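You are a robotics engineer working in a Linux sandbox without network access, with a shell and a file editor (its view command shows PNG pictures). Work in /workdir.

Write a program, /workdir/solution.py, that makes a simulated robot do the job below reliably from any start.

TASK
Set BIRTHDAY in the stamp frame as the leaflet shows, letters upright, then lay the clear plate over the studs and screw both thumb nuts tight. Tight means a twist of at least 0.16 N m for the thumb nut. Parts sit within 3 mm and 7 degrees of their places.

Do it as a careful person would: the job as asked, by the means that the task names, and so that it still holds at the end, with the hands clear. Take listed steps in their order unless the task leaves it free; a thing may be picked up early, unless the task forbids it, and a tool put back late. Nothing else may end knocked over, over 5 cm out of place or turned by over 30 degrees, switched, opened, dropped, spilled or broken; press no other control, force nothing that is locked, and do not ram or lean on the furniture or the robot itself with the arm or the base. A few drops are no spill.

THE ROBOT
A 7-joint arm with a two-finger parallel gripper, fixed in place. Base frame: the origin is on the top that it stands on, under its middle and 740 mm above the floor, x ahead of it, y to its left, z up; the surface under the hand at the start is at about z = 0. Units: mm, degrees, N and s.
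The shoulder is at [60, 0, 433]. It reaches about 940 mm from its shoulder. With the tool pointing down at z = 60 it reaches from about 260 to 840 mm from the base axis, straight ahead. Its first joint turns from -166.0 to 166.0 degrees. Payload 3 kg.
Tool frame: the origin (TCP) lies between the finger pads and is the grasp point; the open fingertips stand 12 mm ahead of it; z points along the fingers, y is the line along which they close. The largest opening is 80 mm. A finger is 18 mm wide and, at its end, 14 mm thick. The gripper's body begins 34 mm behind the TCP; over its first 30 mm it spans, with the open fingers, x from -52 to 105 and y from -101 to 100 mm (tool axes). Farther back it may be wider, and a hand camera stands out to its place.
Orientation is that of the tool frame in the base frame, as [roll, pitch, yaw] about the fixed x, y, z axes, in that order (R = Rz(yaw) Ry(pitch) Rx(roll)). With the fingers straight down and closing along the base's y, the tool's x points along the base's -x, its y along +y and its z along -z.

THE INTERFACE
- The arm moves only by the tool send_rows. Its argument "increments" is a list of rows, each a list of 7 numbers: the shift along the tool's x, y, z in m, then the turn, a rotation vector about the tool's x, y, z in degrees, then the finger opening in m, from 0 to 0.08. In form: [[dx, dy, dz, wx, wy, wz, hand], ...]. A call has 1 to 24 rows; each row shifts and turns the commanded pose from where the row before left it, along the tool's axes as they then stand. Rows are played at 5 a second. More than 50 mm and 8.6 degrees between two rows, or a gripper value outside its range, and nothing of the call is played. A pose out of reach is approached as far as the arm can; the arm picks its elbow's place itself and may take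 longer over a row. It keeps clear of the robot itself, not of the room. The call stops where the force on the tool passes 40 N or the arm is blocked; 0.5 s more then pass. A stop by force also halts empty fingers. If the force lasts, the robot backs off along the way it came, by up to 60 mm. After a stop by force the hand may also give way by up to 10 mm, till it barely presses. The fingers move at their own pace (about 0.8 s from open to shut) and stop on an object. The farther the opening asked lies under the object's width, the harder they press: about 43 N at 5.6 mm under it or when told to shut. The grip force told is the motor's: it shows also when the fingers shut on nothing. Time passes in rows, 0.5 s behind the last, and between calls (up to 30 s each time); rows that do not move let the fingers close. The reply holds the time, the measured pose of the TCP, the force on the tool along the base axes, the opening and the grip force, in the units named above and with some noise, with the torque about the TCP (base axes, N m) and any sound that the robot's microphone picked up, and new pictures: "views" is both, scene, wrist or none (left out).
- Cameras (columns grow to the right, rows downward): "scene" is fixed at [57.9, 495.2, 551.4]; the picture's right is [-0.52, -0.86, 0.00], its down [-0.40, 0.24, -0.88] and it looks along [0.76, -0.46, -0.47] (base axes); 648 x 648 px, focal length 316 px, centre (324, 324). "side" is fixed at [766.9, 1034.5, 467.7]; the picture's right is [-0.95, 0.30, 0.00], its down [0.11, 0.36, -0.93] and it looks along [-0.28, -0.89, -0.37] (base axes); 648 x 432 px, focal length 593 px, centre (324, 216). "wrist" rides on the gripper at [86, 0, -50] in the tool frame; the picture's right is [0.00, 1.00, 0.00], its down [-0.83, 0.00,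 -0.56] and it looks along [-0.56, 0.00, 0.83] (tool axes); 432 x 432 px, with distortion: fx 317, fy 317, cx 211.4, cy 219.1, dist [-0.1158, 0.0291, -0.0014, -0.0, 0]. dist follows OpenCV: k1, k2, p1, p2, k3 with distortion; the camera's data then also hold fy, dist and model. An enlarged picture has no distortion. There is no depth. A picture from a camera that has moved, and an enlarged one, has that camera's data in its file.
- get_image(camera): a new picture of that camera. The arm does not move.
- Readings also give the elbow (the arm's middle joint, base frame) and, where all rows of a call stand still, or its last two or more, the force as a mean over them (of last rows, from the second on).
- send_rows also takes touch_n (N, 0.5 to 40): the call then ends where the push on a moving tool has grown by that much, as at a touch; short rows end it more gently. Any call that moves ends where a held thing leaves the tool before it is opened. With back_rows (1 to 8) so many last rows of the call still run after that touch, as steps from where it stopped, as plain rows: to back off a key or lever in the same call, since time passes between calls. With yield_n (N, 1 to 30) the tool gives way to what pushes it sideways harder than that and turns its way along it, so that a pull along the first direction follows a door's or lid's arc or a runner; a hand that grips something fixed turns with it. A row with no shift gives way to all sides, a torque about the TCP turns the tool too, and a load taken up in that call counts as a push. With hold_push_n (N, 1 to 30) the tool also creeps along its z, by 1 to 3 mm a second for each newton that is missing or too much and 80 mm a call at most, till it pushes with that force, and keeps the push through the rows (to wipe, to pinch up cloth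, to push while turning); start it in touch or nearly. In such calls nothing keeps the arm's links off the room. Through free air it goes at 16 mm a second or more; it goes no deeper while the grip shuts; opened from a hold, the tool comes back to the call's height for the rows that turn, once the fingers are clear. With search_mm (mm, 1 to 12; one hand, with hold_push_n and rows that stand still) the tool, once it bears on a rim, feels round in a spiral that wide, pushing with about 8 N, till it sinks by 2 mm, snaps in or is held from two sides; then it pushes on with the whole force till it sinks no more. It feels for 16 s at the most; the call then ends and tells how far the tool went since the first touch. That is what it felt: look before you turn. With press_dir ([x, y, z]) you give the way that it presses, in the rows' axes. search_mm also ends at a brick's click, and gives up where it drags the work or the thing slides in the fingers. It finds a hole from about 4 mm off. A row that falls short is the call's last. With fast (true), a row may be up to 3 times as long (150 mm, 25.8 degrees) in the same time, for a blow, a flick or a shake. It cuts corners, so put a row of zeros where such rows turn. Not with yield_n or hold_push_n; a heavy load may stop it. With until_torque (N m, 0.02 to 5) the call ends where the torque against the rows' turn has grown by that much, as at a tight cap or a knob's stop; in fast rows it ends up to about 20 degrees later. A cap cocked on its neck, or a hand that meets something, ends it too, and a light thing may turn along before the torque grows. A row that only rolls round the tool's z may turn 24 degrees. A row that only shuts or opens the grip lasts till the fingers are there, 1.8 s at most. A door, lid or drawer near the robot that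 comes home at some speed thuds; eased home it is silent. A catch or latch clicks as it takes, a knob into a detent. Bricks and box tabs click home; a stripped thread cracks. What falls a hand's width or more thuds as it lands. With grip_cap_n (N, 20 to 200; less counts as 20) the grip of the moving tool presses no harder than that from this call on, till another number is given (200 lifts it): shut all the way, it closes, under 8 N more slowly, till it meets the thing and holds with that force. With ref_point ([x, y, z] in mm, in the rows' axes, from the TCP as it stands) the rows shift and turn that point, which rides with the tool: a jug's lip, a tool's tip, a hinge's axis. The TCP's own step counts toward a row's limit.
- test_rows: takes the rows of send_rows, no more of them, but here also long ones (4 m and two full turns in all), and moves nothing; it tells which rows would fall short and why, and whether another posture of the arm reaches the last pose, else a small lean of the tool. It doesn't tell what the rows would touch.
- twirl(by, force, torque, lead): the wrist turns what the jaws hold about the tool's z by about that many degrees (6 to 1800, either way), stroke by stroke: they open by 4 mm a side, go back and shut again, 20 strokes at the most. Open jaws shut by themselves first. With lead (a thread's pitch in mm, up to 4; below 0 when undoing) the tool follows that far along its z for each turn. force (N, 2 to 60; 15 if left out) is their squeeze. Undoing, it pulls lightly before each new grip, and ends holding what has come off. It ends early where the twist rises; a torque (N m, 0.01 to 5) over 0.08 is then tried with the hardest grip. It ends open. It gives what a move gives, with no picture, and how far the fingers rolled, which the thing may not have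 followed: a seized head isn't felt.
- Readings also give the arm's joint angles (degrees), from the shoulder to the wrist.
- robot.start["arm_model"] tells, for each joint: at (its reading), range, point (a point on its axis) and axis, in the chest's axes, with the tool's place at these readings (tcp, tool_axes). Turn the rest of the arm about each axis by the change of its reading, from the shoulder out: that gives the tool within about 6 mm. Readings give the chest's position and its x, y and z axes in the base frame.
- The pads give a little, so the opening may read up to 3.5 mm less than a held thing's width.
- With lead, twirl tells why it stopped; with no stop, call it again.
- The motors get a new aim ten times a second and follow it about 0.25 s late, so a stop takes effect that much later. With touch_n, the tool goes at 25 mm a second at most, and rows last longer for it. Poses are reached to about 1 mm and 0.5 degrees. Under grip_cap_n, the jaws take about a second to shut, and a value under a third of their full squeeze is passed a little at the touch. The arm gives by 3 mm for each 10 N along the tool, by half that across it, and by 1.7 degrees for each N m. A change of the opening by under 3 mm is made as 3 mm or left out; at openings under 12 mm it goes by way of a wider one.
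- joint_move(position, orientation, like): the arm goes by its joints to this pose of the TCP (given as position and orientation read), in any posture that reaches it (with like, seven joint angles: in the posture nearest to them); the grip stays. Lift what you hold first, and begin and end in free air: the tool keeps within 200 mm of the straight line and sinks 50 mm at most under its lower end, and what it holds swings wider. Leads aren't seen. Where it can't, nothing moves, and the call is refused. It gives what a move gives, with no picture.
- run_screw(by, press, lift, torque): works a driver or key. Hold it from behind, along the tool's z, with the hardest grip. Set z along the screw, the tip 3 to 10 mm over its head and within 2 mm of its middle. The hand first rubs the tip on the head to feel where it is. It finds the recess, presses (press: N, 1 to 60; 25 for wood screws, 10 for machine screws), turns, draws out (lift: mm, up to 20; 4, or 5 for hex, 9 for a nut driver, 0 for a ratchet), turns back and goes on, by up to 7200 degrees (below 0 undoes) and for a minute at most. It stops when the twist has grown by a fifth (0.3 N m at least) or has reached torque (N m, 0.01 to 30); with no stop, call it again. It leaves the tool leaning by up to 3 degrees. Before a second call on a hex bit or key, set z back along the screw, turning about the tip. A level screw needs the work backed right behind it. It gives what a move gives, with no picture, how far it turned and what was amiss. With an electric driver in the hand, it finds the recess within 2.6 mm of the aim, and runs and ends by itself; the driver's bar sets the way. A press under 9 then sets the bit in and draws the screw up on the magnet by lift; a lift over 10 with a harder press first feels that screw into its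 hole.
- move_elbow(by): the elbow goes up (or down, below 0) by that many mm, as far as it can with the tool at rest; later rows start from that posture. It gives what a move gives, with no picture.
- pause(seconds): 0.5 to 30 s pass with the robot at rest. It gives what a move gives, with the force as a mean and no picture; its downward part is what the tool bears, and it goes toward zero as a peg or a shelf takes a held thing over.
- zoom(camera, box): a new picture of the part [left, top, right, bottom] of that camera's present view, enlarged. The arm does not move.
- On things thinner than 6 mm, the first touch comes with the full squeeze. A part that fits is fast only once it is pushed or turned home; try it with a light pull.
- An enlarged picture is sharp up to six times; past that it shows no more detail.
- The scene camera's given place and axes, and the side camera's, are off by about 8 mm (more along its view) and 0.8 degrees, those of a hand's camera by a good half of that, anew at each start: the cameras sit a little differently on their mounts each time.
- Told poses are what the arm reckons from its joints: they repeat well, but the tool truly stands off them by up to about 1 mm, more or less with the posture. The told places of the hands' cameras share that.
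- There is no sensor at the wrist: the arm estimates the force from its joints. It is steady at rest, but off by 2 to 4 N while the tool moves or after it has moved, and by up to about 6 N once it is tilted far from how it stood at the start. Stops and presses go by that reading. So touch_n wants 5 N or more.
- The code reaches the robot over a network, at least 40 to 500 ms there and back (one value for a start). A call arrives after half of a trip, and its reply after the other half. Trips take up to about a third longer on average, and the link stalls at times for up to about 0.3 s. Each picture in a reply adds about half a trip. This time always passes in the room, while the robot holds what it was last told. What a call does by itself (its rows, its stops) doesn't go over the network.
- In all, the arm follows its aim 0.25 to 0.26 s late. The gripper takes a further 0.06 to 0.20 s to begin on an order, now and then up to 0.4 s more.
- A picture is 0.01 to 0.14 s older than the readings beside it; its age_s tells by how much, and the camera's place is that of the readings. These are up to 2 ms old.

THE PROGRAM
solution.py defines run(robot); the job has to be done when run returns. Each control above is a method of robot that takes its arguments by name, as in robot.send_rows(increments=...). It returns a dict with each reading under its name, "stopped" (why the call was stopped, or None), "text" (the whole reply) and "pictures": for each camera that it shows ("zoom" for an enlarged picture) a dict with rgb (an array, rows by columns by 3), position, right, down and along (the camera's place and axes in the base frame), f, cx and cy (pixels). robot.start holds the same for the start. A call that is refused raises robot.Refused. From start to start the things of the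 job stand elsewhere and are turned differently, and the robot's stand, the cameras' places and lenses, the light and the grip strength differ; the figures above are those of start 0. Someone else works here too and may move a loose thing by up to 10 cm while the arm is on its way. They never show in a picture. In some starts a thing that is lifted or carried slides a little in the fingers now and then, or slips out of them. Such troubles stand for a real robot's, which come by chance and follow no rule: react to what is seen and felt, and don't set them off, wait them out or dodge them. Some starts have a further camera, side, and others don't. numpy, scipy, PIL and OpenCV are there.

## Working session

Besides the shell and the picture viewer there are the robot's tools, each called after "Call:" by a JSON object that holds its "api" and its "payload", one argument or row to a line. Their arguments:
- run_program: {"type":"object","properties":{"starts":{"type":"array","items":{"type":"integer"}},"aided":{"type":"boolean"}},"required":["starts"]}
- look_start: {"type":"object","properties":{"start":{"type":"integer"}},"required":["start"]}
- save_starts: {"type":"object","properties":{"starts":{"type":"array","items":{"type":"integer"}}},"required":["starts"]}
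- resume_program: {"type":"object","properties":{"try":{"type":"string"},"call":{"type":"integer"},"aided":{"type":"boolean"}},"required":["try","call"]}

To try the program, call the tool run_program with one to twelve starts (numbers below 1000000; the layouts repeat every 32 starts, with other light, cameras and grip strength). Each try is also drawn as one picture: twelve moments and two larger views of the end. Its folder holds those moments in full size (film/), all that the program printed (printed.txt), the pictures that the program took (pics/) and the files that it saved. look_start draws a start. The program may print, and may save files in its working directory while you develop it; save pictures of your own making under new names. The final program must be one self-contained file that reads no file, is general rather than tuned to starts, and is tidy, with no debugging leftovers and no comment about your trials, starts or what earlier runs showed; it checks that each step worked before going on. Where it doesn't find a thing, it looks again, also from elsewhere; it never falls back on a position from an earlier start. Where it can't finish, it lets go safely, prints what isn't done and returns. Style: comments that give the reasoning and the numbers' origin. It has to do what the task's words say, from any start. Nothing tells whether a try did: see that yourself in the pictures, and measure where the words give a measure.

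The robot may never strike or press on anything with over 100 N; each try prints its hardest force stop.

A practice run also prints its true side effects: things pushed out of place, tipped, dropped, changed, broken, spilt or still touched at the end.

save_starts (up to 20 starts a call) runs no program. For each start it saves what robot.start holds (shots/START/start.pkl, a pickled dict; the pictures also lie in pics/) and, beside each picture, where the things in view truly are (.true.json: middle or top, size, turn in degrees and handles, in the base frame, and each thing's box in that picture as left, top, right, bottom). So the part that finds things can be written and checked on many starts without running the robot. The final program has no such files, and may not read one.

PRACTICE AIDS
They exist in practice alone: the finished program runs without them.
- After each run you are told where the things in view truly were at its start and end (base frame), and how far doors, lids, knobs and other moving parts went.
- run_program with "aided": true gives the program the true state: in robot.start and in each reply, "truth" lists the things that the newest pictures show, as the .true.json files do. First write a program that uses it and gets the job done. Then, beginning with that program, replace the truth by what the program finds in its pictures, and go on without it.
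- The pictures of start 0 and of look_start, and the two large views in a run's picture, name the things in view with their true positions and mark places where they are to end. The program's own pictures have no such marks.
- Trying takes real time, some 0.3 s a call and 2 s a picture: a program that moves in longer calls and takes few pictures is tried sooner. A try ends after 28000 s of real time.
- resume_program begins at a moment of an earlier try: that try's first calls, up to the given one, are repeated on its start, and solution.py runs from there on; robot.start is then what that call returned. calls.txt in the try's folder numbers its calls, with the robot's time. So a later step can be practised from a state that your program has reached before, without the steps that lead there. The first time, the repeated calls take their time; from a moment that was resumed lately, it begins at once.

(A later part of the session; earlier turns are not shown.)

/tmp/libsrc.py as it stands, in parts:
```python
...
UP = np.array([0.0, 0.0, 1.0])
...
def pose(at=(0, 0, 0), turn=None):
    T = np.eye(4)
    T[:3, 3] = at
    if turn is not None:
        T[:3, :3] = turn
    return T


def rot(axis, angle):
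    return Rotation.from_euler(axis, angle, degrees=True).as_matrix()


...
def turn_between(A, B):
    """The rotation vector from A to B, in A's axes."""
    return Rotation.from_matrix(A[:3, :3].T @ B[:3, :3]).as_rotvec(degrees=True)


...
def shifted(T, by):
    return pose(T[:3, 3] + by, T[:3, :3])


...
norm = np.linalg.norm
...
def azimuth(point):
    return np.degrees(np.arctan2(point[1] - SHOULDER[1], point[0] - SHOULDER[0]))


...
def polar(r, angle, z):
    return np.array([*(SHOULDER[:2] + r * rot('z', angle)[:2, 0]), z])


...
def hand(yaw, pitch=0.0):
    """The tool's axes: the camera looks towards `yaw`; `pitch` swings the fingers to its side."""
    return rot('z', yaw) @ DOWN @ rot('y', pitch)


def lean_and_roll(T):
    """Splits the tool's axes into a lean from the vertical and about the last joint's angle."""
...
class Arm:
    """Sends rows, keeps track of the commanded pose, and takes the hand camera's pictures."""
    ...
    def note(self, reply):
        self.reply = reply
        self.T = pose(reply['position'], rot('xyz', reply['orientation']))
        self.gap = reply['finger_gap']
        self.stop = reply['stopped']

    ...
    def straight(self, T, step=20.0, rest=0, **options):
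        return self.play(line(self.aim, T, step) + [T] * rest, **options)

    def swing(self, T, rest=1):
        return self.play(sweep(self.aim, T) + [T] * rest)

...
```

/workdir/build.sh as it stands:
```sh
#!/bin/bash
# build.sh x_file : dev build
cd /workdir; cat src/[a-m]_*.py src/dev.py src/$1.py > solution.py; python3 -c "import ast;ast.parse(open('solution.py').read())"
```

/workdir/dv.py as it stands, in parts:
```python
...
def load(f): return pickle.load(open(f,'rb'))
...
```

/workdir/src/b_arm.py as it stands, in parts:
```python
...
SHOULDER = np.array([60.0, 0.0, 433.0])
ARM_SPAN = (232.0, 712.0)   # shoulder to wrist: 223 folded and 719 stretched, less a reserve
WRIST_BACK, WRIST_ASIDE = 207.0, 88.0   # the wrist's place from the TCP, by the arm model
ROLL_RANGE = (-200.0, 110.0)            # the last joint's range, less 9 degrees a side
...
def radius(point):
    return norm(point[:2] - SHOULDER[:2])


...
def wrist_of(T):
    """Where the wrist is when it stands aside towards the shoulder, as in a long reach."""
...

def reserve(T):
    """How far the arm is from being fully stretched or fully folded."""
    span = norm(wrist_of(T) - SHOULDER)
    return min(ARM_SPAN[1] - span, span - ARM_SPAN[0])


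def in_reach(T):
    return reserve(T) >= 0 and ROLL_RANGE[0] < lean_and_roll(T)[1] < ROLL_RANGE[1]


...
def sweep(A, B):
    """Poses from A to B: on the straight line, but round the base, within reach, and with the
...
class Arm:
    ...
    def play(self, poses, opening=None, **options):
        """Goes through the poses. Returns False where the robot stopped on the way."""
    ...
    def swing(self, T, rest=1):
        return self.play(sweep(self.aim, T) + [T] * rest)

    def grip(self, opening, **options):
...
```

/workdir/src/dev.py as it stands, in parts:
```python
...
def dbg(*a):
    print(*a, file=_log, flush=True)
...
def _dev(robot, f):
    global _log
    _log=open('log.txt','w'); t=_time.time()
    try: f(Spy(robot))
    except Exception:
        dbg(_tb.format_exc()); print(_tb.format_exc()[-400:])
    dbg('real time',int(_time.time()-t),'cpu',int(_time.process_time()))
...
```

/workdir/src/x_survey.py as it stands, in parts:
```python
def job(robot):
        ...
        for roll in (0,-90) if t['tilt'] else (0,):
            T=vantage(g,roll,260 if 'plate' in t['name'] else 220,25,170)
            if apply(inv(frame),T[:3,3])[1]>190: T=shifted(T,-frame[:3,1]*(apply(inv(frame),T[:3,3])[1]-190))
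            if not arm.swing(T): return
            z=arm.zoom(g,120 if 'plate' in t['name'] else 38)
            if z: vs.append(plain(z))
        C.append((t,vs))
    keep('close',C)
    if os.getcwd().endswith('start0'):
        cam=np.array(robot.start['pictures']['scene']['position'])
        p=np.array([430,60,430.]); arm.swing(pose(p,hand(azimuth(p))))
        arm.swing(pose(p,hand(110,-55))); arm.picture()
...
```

View /workdir/pics/a.jpg

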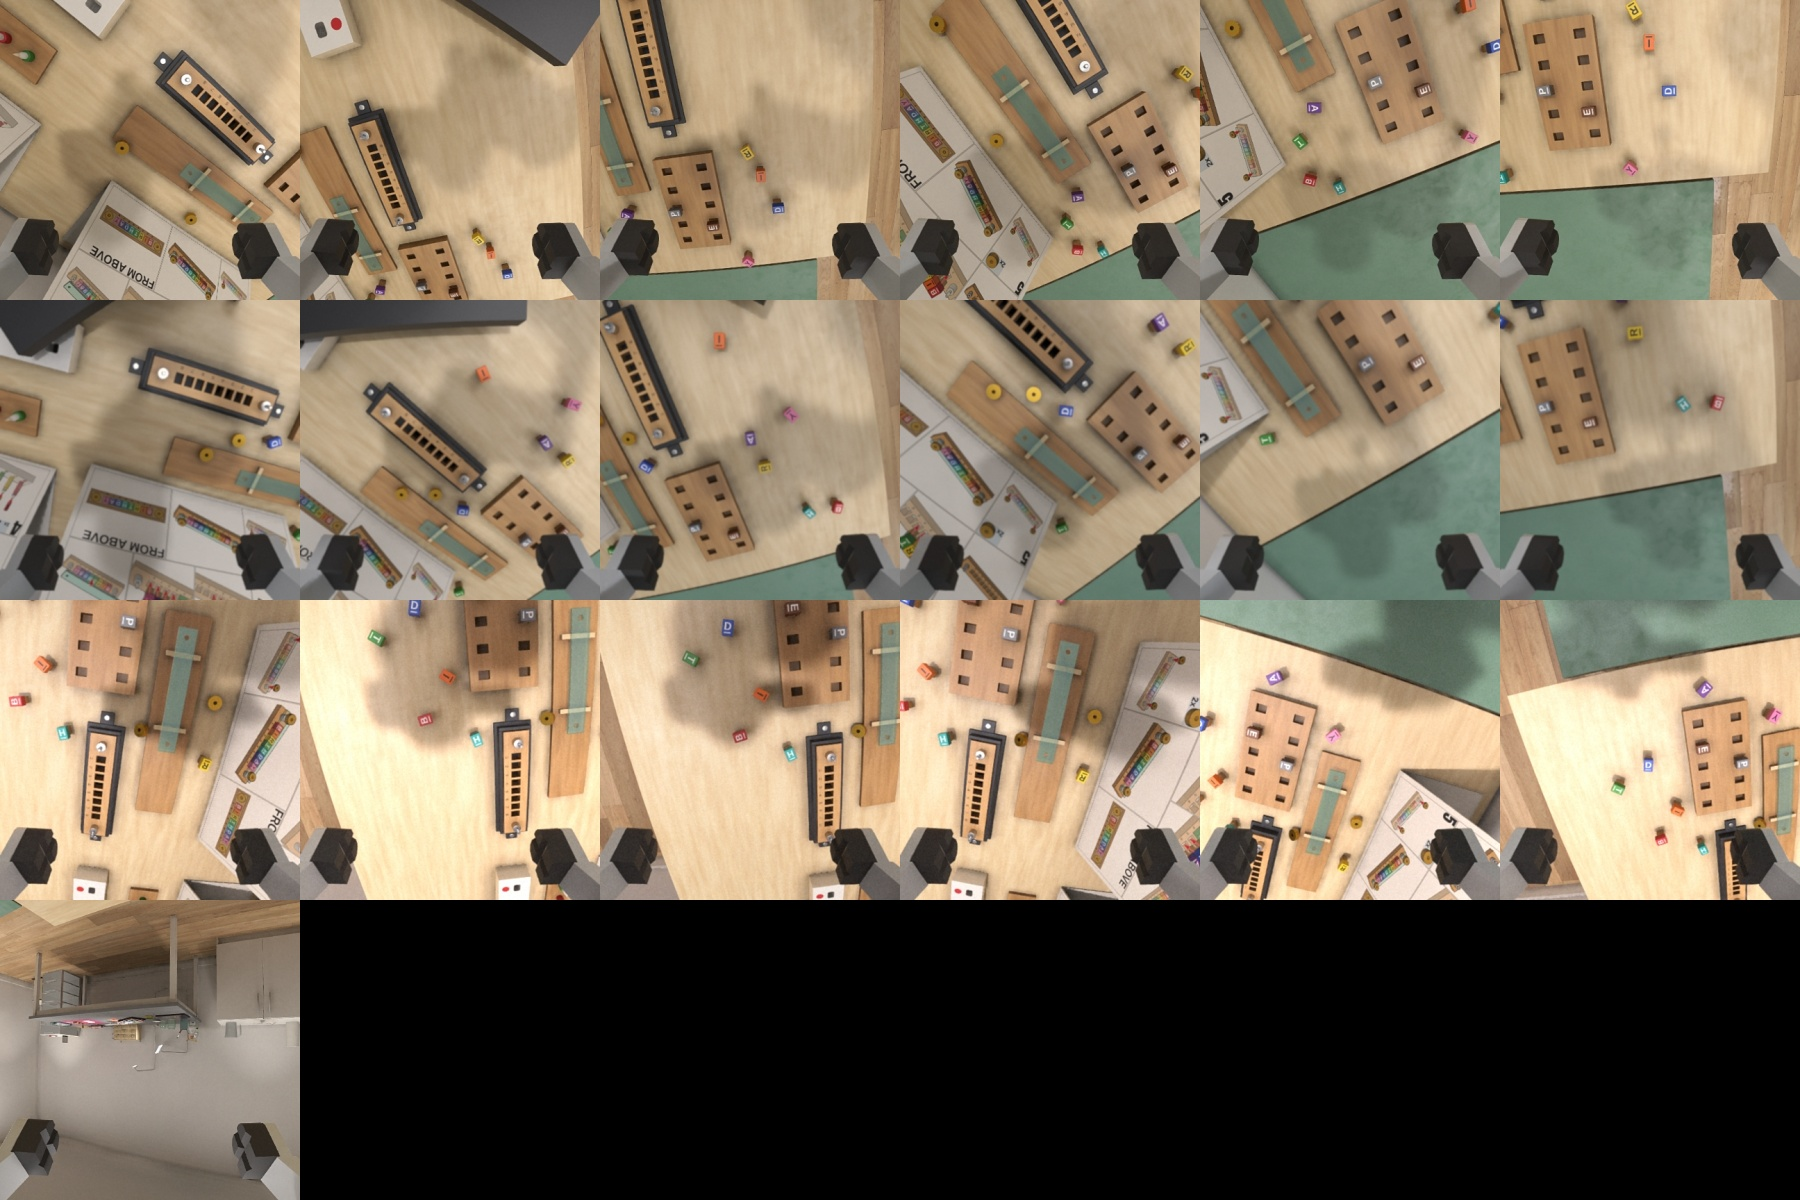

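```bash
cd /workdir && cat > src/x_t.py <<'E'

def job(robot):
    arm=Arm(robot)
    def go(r,a,z,roll,pitch=0): arm.swing(pose(polar(r,a,z),hand(a-roll,pitch)))
    def mess():
        go(380,10,200,0); go(330,10,150,-170); go(330,-10,330,-20,15)
    mess()
    for k in range(2):
        arm.note(robot.move_elbow(by=80)); dbg(arm.reply['text'][-300:], arm.reply['elbow'])
    arm.straight(arm.aim); go(700,20,200,0); go(400,0,100,60)
    arm.note(robot.move_elbow(by=80)); dbg(arm.reply['elbow'])
    mess()
    for k in range(2):
        q=arm.reply['joint angles']; T=arm.aim
        like=[azimuth(T[:3,3]),q[1],0,q[3],0,q[5],lean_and_roll(T)[1]]
        arm.note(robot.joint_move(position=[float(v) for v in T[:3,3]],orientation=[float(v) for v in Rotation.from_matrix(T[:3,:3]).as_euler('xyz',degrees=True)],like=[float(v) for v in like]))
        dbg('err',arm.T[:3,3]-T[:3,3],turn_between(T,arm.T))
        arm.straight(shifted(T,UP*-20),rest=1);T=arm.aim; dbg('err',arm.T[:3,3]-T[:3,3],turn_between(T,arm.T))
        go(700,20,200,0); go(400,0,100,60); go(450,0,100,-170)
def run(robot): _dev(robot,job)
E
./build.sh x_t
```

```text
(no output)
```

Call:
{"api": "run_program", "payload": {
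  "starts": [0]
}}

```text
start 0: the program ran to its end; ended at 83 s after 28 calls; force stops 0; side effects: none; picture: runs/012_start0/film.png
truly, at the start (base frame, mm): teal letter peg middle [847.0, 283.0, 17.0], turned 136.0 degrees; red letter peg middle [853.0, 228.0, 17.0], turned -176.0 degrees; pink letter peg middle [674.0, 459.0, 17.0], turned 179.0 degrees; green letter peg middle [790.0, 189.0, 17.0], turned -31.0 degrees; purple letter peg middle [727.0, 193.0, 17.0], turned 21.0 degrees; yellow letter peg middle [475.0, 306.0, 17.0], turned -20.0 degrees; orange letter peg middle [495.0, 351.0, 17.0], turned -50.0 degrees; blue letter peg middle [530.0, 421.0, 17.0], turned -137.0 degrees; clear clamp plate middle [606.0, 88.0, 21.0], turned -133.0 degrees; thumb nut middle [488.0, -91.0, 16.0], turned -128.0 degrees; thumb nut middle [657.0, 27.0, 7.0], turned 111.0 degrees; birthday stamp leaflet middle [772.0, -41.0, 133.0], turned -135.0 degrees; green brush head middle [320.0, -225.0, 34.0], turned 45.0 degrees; clamp board middle [568.0, 48.0, 9.0], turned -133.0 degrees; stamp frame middle [444.0, 83.0, 34.0], turned -135.0 degrees; red brush head middle [286.0, -258.0, 34.0], turned 45.0 degrees
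truly, at the end (base frame, mm): teal letter peg middle [847.0, 283.0, 17.0], turned 136.0 degrees; red letter peg middle [853.0, 228.0, 17.0], turned -176.0 degrees; pink letter peg middle [674.0, 459.0, 17.0], turned 179.0 degrees; green letter peg middle [790.0, 189.0, 17.0], turned -31.0 degrees; purple letter peg middle [727.0, 193.0, 17.0], turned 21.0 degrees; yellow letter peg middle [475.0, 306.0, 17.0], turned -20.0 degrees; orange letter peg middle [495.0, 351.0, 17.0], turned -50.0 degrees; blue letter peg middle [530.0, 421.0, 17.0], turned -137.0 degrees; clear clamp plate middle [606.0, 88.0, 21.0], turned -133.0 degrees; thumb nut middle [488.0, -91.0, 16.0], turned -128.0 degrees; thumb nut middle [657.0, 27.0, 7.0], turned 111.0 degrees; clamp board middle [568.0, 48.0, 9.0], turned -133.0 degrees; stamp frame middle [444.0, 83.0, 34.0], turned -135.0 degrees; birthday stamp leaflet middle [772.0, -41.0, 133.0], turned -135.0 degrees; green brush head middle [320.0, -225.0, 34.0], turned 45.0 degrees; grey letter peg middle [654.0, 268.0, 23.0], turned -135.0 degrees
```

```bash
cd /workdir && cut -c1-260 runs/012_start0/log.txt | sed 's/F\[.*q\[/q[/'
```

```text
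   . 1 send_ 8  t2.2 p[433.4, 66.1, 200.5] o[180.0, -0.2, -170.3] q[-17, 2, 26, 159, -2, 18, 2]  
   . 2 send_ 14  t5.7 p[407.9, 61.0, 172.9] o[-180.0, -0.1, -77.1] q[-24, 6, 30, 163, -15, 11, -82]  
   . 3 send_ 13  t8.9 p[384.6, 57.6, 149.7] o[179.8, 0.0, 0.0] q[-34, 12, 32, 163, -47, 9, -135]  
   . 4 send_ 15  t12.5 p[384.2, -2.6, 245.0] o[172.6, -2.8, -89.3] q[-46, -20, 52, 164, 21, 38, -105]  
   . 5 send_ 15  t16.1 p[385.2, -57.1, 331.0] o[-179.9, -15.2, -170.1] q[-63, -37, 56, 153, 26, 66, -41]  
   . 6 move_ 0 {'by': 80} t17.8 p[385.1, -57.3, 330.9] o[-179.9, -15.2, -170.1] q[-25, -22, 18, 155, 2, 60, -20]  ['out of reach, approached as far as the arm can: row 1']
oment: [0.18, 0.07, 0.05]
finger_gap: 80.1
finger_force: 0.0
joint angles: [-25.7, -22.6, 18.3, 155.1, 2.1, 60.9, -20.8]
elbow: [27.0, 44.8, 754.9]
out of reach, approached as far as the arm can: row 1
chest position: [-0.0, 0.0, 433.0]
chest axes: [[1.0, 0.0, 0.0], [0.0, 1.0, 0.0], [0.0, 0.0, 1.0]] [27.0, 44.8, 754.9]
   . 7 move_ 0 {'by': 80} t18.7 p[385.2, -57.2, 330.9] o[-179.9, -15.2, -170.1] q[-25, -22, 18, 155, 2, 60, -20]  ['out of reach, approached as far as the arm can: row 1']
oment: [0.19, 0.07, 0.07]
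finger_gap: 80.1
finger_force: 0.0
joint angles: [-25.8, -22.7, 18.4, 155.1, 2.2, 60.9, -20.8]
elbow: [27.0, 44.8, 754.9]
out of reach, approached as far as the arm can: row 1
chest position: [-0.0, 0.0, 433.0]
chest axes: [[1.0, 0.0, 0.0], [0.0, 1.0, 0.0], [0.0, 0.0, 1.0]] [27.0, 44.8, 754.9]
   . 8 send_ 1  t19.6 p[385.2, -57.2, 330.9] o[-179.9, -15.2, -170.1] q[-25, -22, 18, 155, 2, 60, -20]  
   . 9 send_ 14  t23.0 p[717.2, 238.8, 199.7] o[179.9, -0.2, -160.0] q[1, 45, 22, 89, -21, 49, 11]  
   . 10 send_ 14  t26.4 p[459.1, -0.4, 100.8] o[179.8, 0.1, 119.9] q[-3, 24, 1, 152, -9, 3, 67]  
   . 11 move_ 0 {'by': 80} t27.3 p[459.3, -0.3, 100.9] o[179.8, 0.1, 119.9] q[-3, 24, 1, 152, -9, 3, 67]  ['out of reach, approached as far as the arm can: row 1']
[265.9, -10.8, 685.8]
   . 12 send_ 12  t30.4 p[433.9, 65.5, 200.7] o[180.0, -0.1, -170.0] q[-19, 2, 28, 159, -3, 18, 2]  
   . 13 send_ 14  t33.8 p[407.0, 61.4, 174.1] o[-180.0, -0.2, -76.9] q[-30, 6, 35, 163, -17, 12, -80]  
   . 14 send_ 13  t37.0 p[384.4, 56.6, 151.4] o[179.7, 0.0, 0.0] q[-36, 11, 34, 163, -47, 9, -135]  
   . 15 send_ 15  t40.6 p[383.9, -3.3, 245.8] o[172.2, -2.4, -89.0] q[-49, -21, 56, 163, 25, 39, -108]  
   . 16 send_ 15  t44.2 p[384.8, -57.8, 331.5] o[-179.9, -15.1, -170.1] q[-66, -40, 59, 153, 28, 67, -43]  
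   . 17 joint 0 {'position': [384.98655849402866, -57.30389863008701, 330.0], 'orientation': [-180.0, -14.999999999999996, -170.0], 'like': [-10.0, -40.0, 0.0, 153.5, 0.0, 67.8, -20.0]} t46.2 p[385.1, -57.2, 329.7] o[180.0, -15.1, -170.0] F[0.3, 1.0, 0.0] Mz0.
err [ 0.11  0.1  -0.3 ] [-0.   0.1  0. ]
   . 18 send_ 2  t47.2 p[384.7, -57.1, 309.6] o[179.9, -15.1, -170.1] q[-25, -19, 17, 156, 1, 56, -19]  
err [-0.29  0.2  -0.4 ] [-0.13  0.1   0.1 ]
   . 19 send_ 14  t50.6 p[717.3, 240.1, 199.2] o[179.8, -0.1, -160.1] q[1, 45, 22, 89, -20, 49, 11]  
   . 20 send_ 14  t54.1 p[459.6, 0.4, 99.6] o[180.0, -0.2, 120.0] q[-3, 24, 1, 151, -8, 3, 66]  
   . 21 send_ 18  t58.3 p[486.4, -0.8, 99.7] o[-179.8, -0.1, -120.9] q[-28, 29, 18, 143, -48, 12, -22]  
   . 22 send_ 18  t62.5 p[510.3, -0.4, 99.8] o[-179.9, 0.1, -10.0] q[-48, 38, 37, 137, -64, 24, -124]  
   . 23 joint 0 {'position': [510.0, 0.0, 100.0], 'orientation': [180.0, 0.0, -10.000000000000002], 'like': [0.0, 38.1, 0.0, 137.2, 0.0, 24.6, -170.0]} t64.5 p[510.1, 0.4, 100.2] o[179.9, 0.0, -10.1] q[-8, 28, 5, 142, -15, 9
err [0.1 0.4 0.2] [-0.1 -0.   0.1]
   . 24 send_ 2  t65.5 p[510.1, 0.0, 79.5] o[179.8, 0.0, -10.1] q[-6, 31, 3, 141, -16, 7, -157]  
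err [ 0.1  0.  -0.5] [-0.2 -0.   0.1]
   . 25 send_ 24  t71.0 p[717.1, 239.4, 199.9] o[-179.9, 0.0, -160.0] q[37, 45, -20, 89, 19, 48, -11]  
   . 26 send_ 14  t74.4 p[459.8, -0.1, 100.0] o[-179.9, 0.2, 120.0] q[34, 28, -22, 146, 59, 12, 15]  
   . 27 send_ 18  t78.6 p[486.0, -1.0, 99.7] o[180.0, -0.1, -120.8] q[11, 26, -6, 146, 24, 7, -77]  
   . 28 send_ 18  t82.8 p[510.2, -0.8, 99.7] o[179.9, 0.1, -9.7] q[-10, 28, 6, 142, -19, 10, -155]  
real time 39 cpu 0
```

```bash
cd /workdir && python3 - <<'E'
p='src/b_arm.py'; s=open(p).read()
a=s.index('def reserve'); b=s.index('def in_reach')
s=s[:a]+'''def nominal_joints(T):
    """About the joint angles for this pose with the elbow at its top."""
    wrist = wrist_of(T)
    span = np.clip(norm(wrist - SHOULDER), 100, 719)

    def corner(a, b, opposite):
        return np.degrees(np.arccos((a * a + b * b - opposite * opposite) / (2 * a * b)))

    # The elbow stands 82.5 mm aside, so the links' lines are 14.6 and 12.1 degrees off their axes.
    shoulder = np.degrees(np.arctan2(radius(wrist), wrist[2] - SHOULDER[2])) - corner(UPPER_ARM, span, FOREARM) - 14.6
    elbow = 206.7 - corner(UPPER_ARM, FOREARM, span)
    outward = np.degrees(np.arctan2(T[:3, 2] @ rot('z', azimuth(wrist))[:, 0], -T[2, 2]))
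    return [azimuth(wrist), shoulder, 0.0, elbow, 0.0, 180 + outward - shoulder - elbow, lean_and_roll(T)[1]]


def reserve(T):
    """How many mm the arm is from being fully stretched or folded. A degree to the stop of the
    wrist's bend (-35 degrees, less a reserve) counts as 3 mm."""
    span = norm(wrist_of(T) - SHOULDER)
    return min(ARM_SPAN[1] - span, span - ARM_SPAN[0], 3 * (nominal_joints(T)[5] + 28) if span < 450 else 99)


'''+s[b:]
s=s.replace("WRIST_BACK, WRIST_ASIDE =","UPPER_ARM, FOREARM = 326.6, 392.8\nWRIST_BACK, WRIST_ASIDE =")
s=s.replace('''        return self.play(sweep(self.aim, T) + [T] * rest)
''','''        poses = sweep(self.aim, T) + [T] * rest
        for part in np.array_split(np.arange(len(poses)), int(np.ceil(len(poses) / 24))):
            if not self.play([poses[i] for i in part]):
                return False
            self.straighten()
        return True

    def straighten(self):
        """Turns of the hand drag the elbow sideways, till joints end at their stops."""
        if abs(self.reply['joint angles'][2]) > 38:
            self.note(self.robot.move_elbow(by=80))
        if abs(self.reply['joint angles'][2]) > 90 and self.aim[2, 3] > 150:
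            angles = Rotation.from_matrix(self.aim[:3, :3]).as_euler('xyz', degrees=True)
            try:
                self.note(self.robot.joint_move(position=self.aim[:3, 3].tolist(), orientation=angles.tolist(),
                                                like=[float(q) for q in nominal_joints(self.aim)]))
            except self.robot.Refused:
                pass    # the present posture serves, too
''')
open(p,'w').write(s)
p='src/x_survey.py'; s=open(p).read()
a=s.index("    if os.getcwd()"); b=s.index("def run")
open(p,'w').write(s[:a]+s[b:])
E
python3 -c "
import pickle
for j in pickle.load(open('shots/0/start.pkl','rb'))['arm_model']['joints']: print(j['range'],end=' ')"; ./build.sh x_survey
```

```text
Traceback (most recent call last):
  File "<string>", line 3, in <module>
    for j in pickle.load(open('shots/0/start.pkl','rb'))['arm_model']['joints']: print(j['range'],end=' ')
             ~~~~~~~~~~~~~~~~~~~~~~~~~~~~~~~~~~~~~~~~~~~~~~~~~~~~~~~~^^^^^^^^^^
KeyError: 'joints'
```

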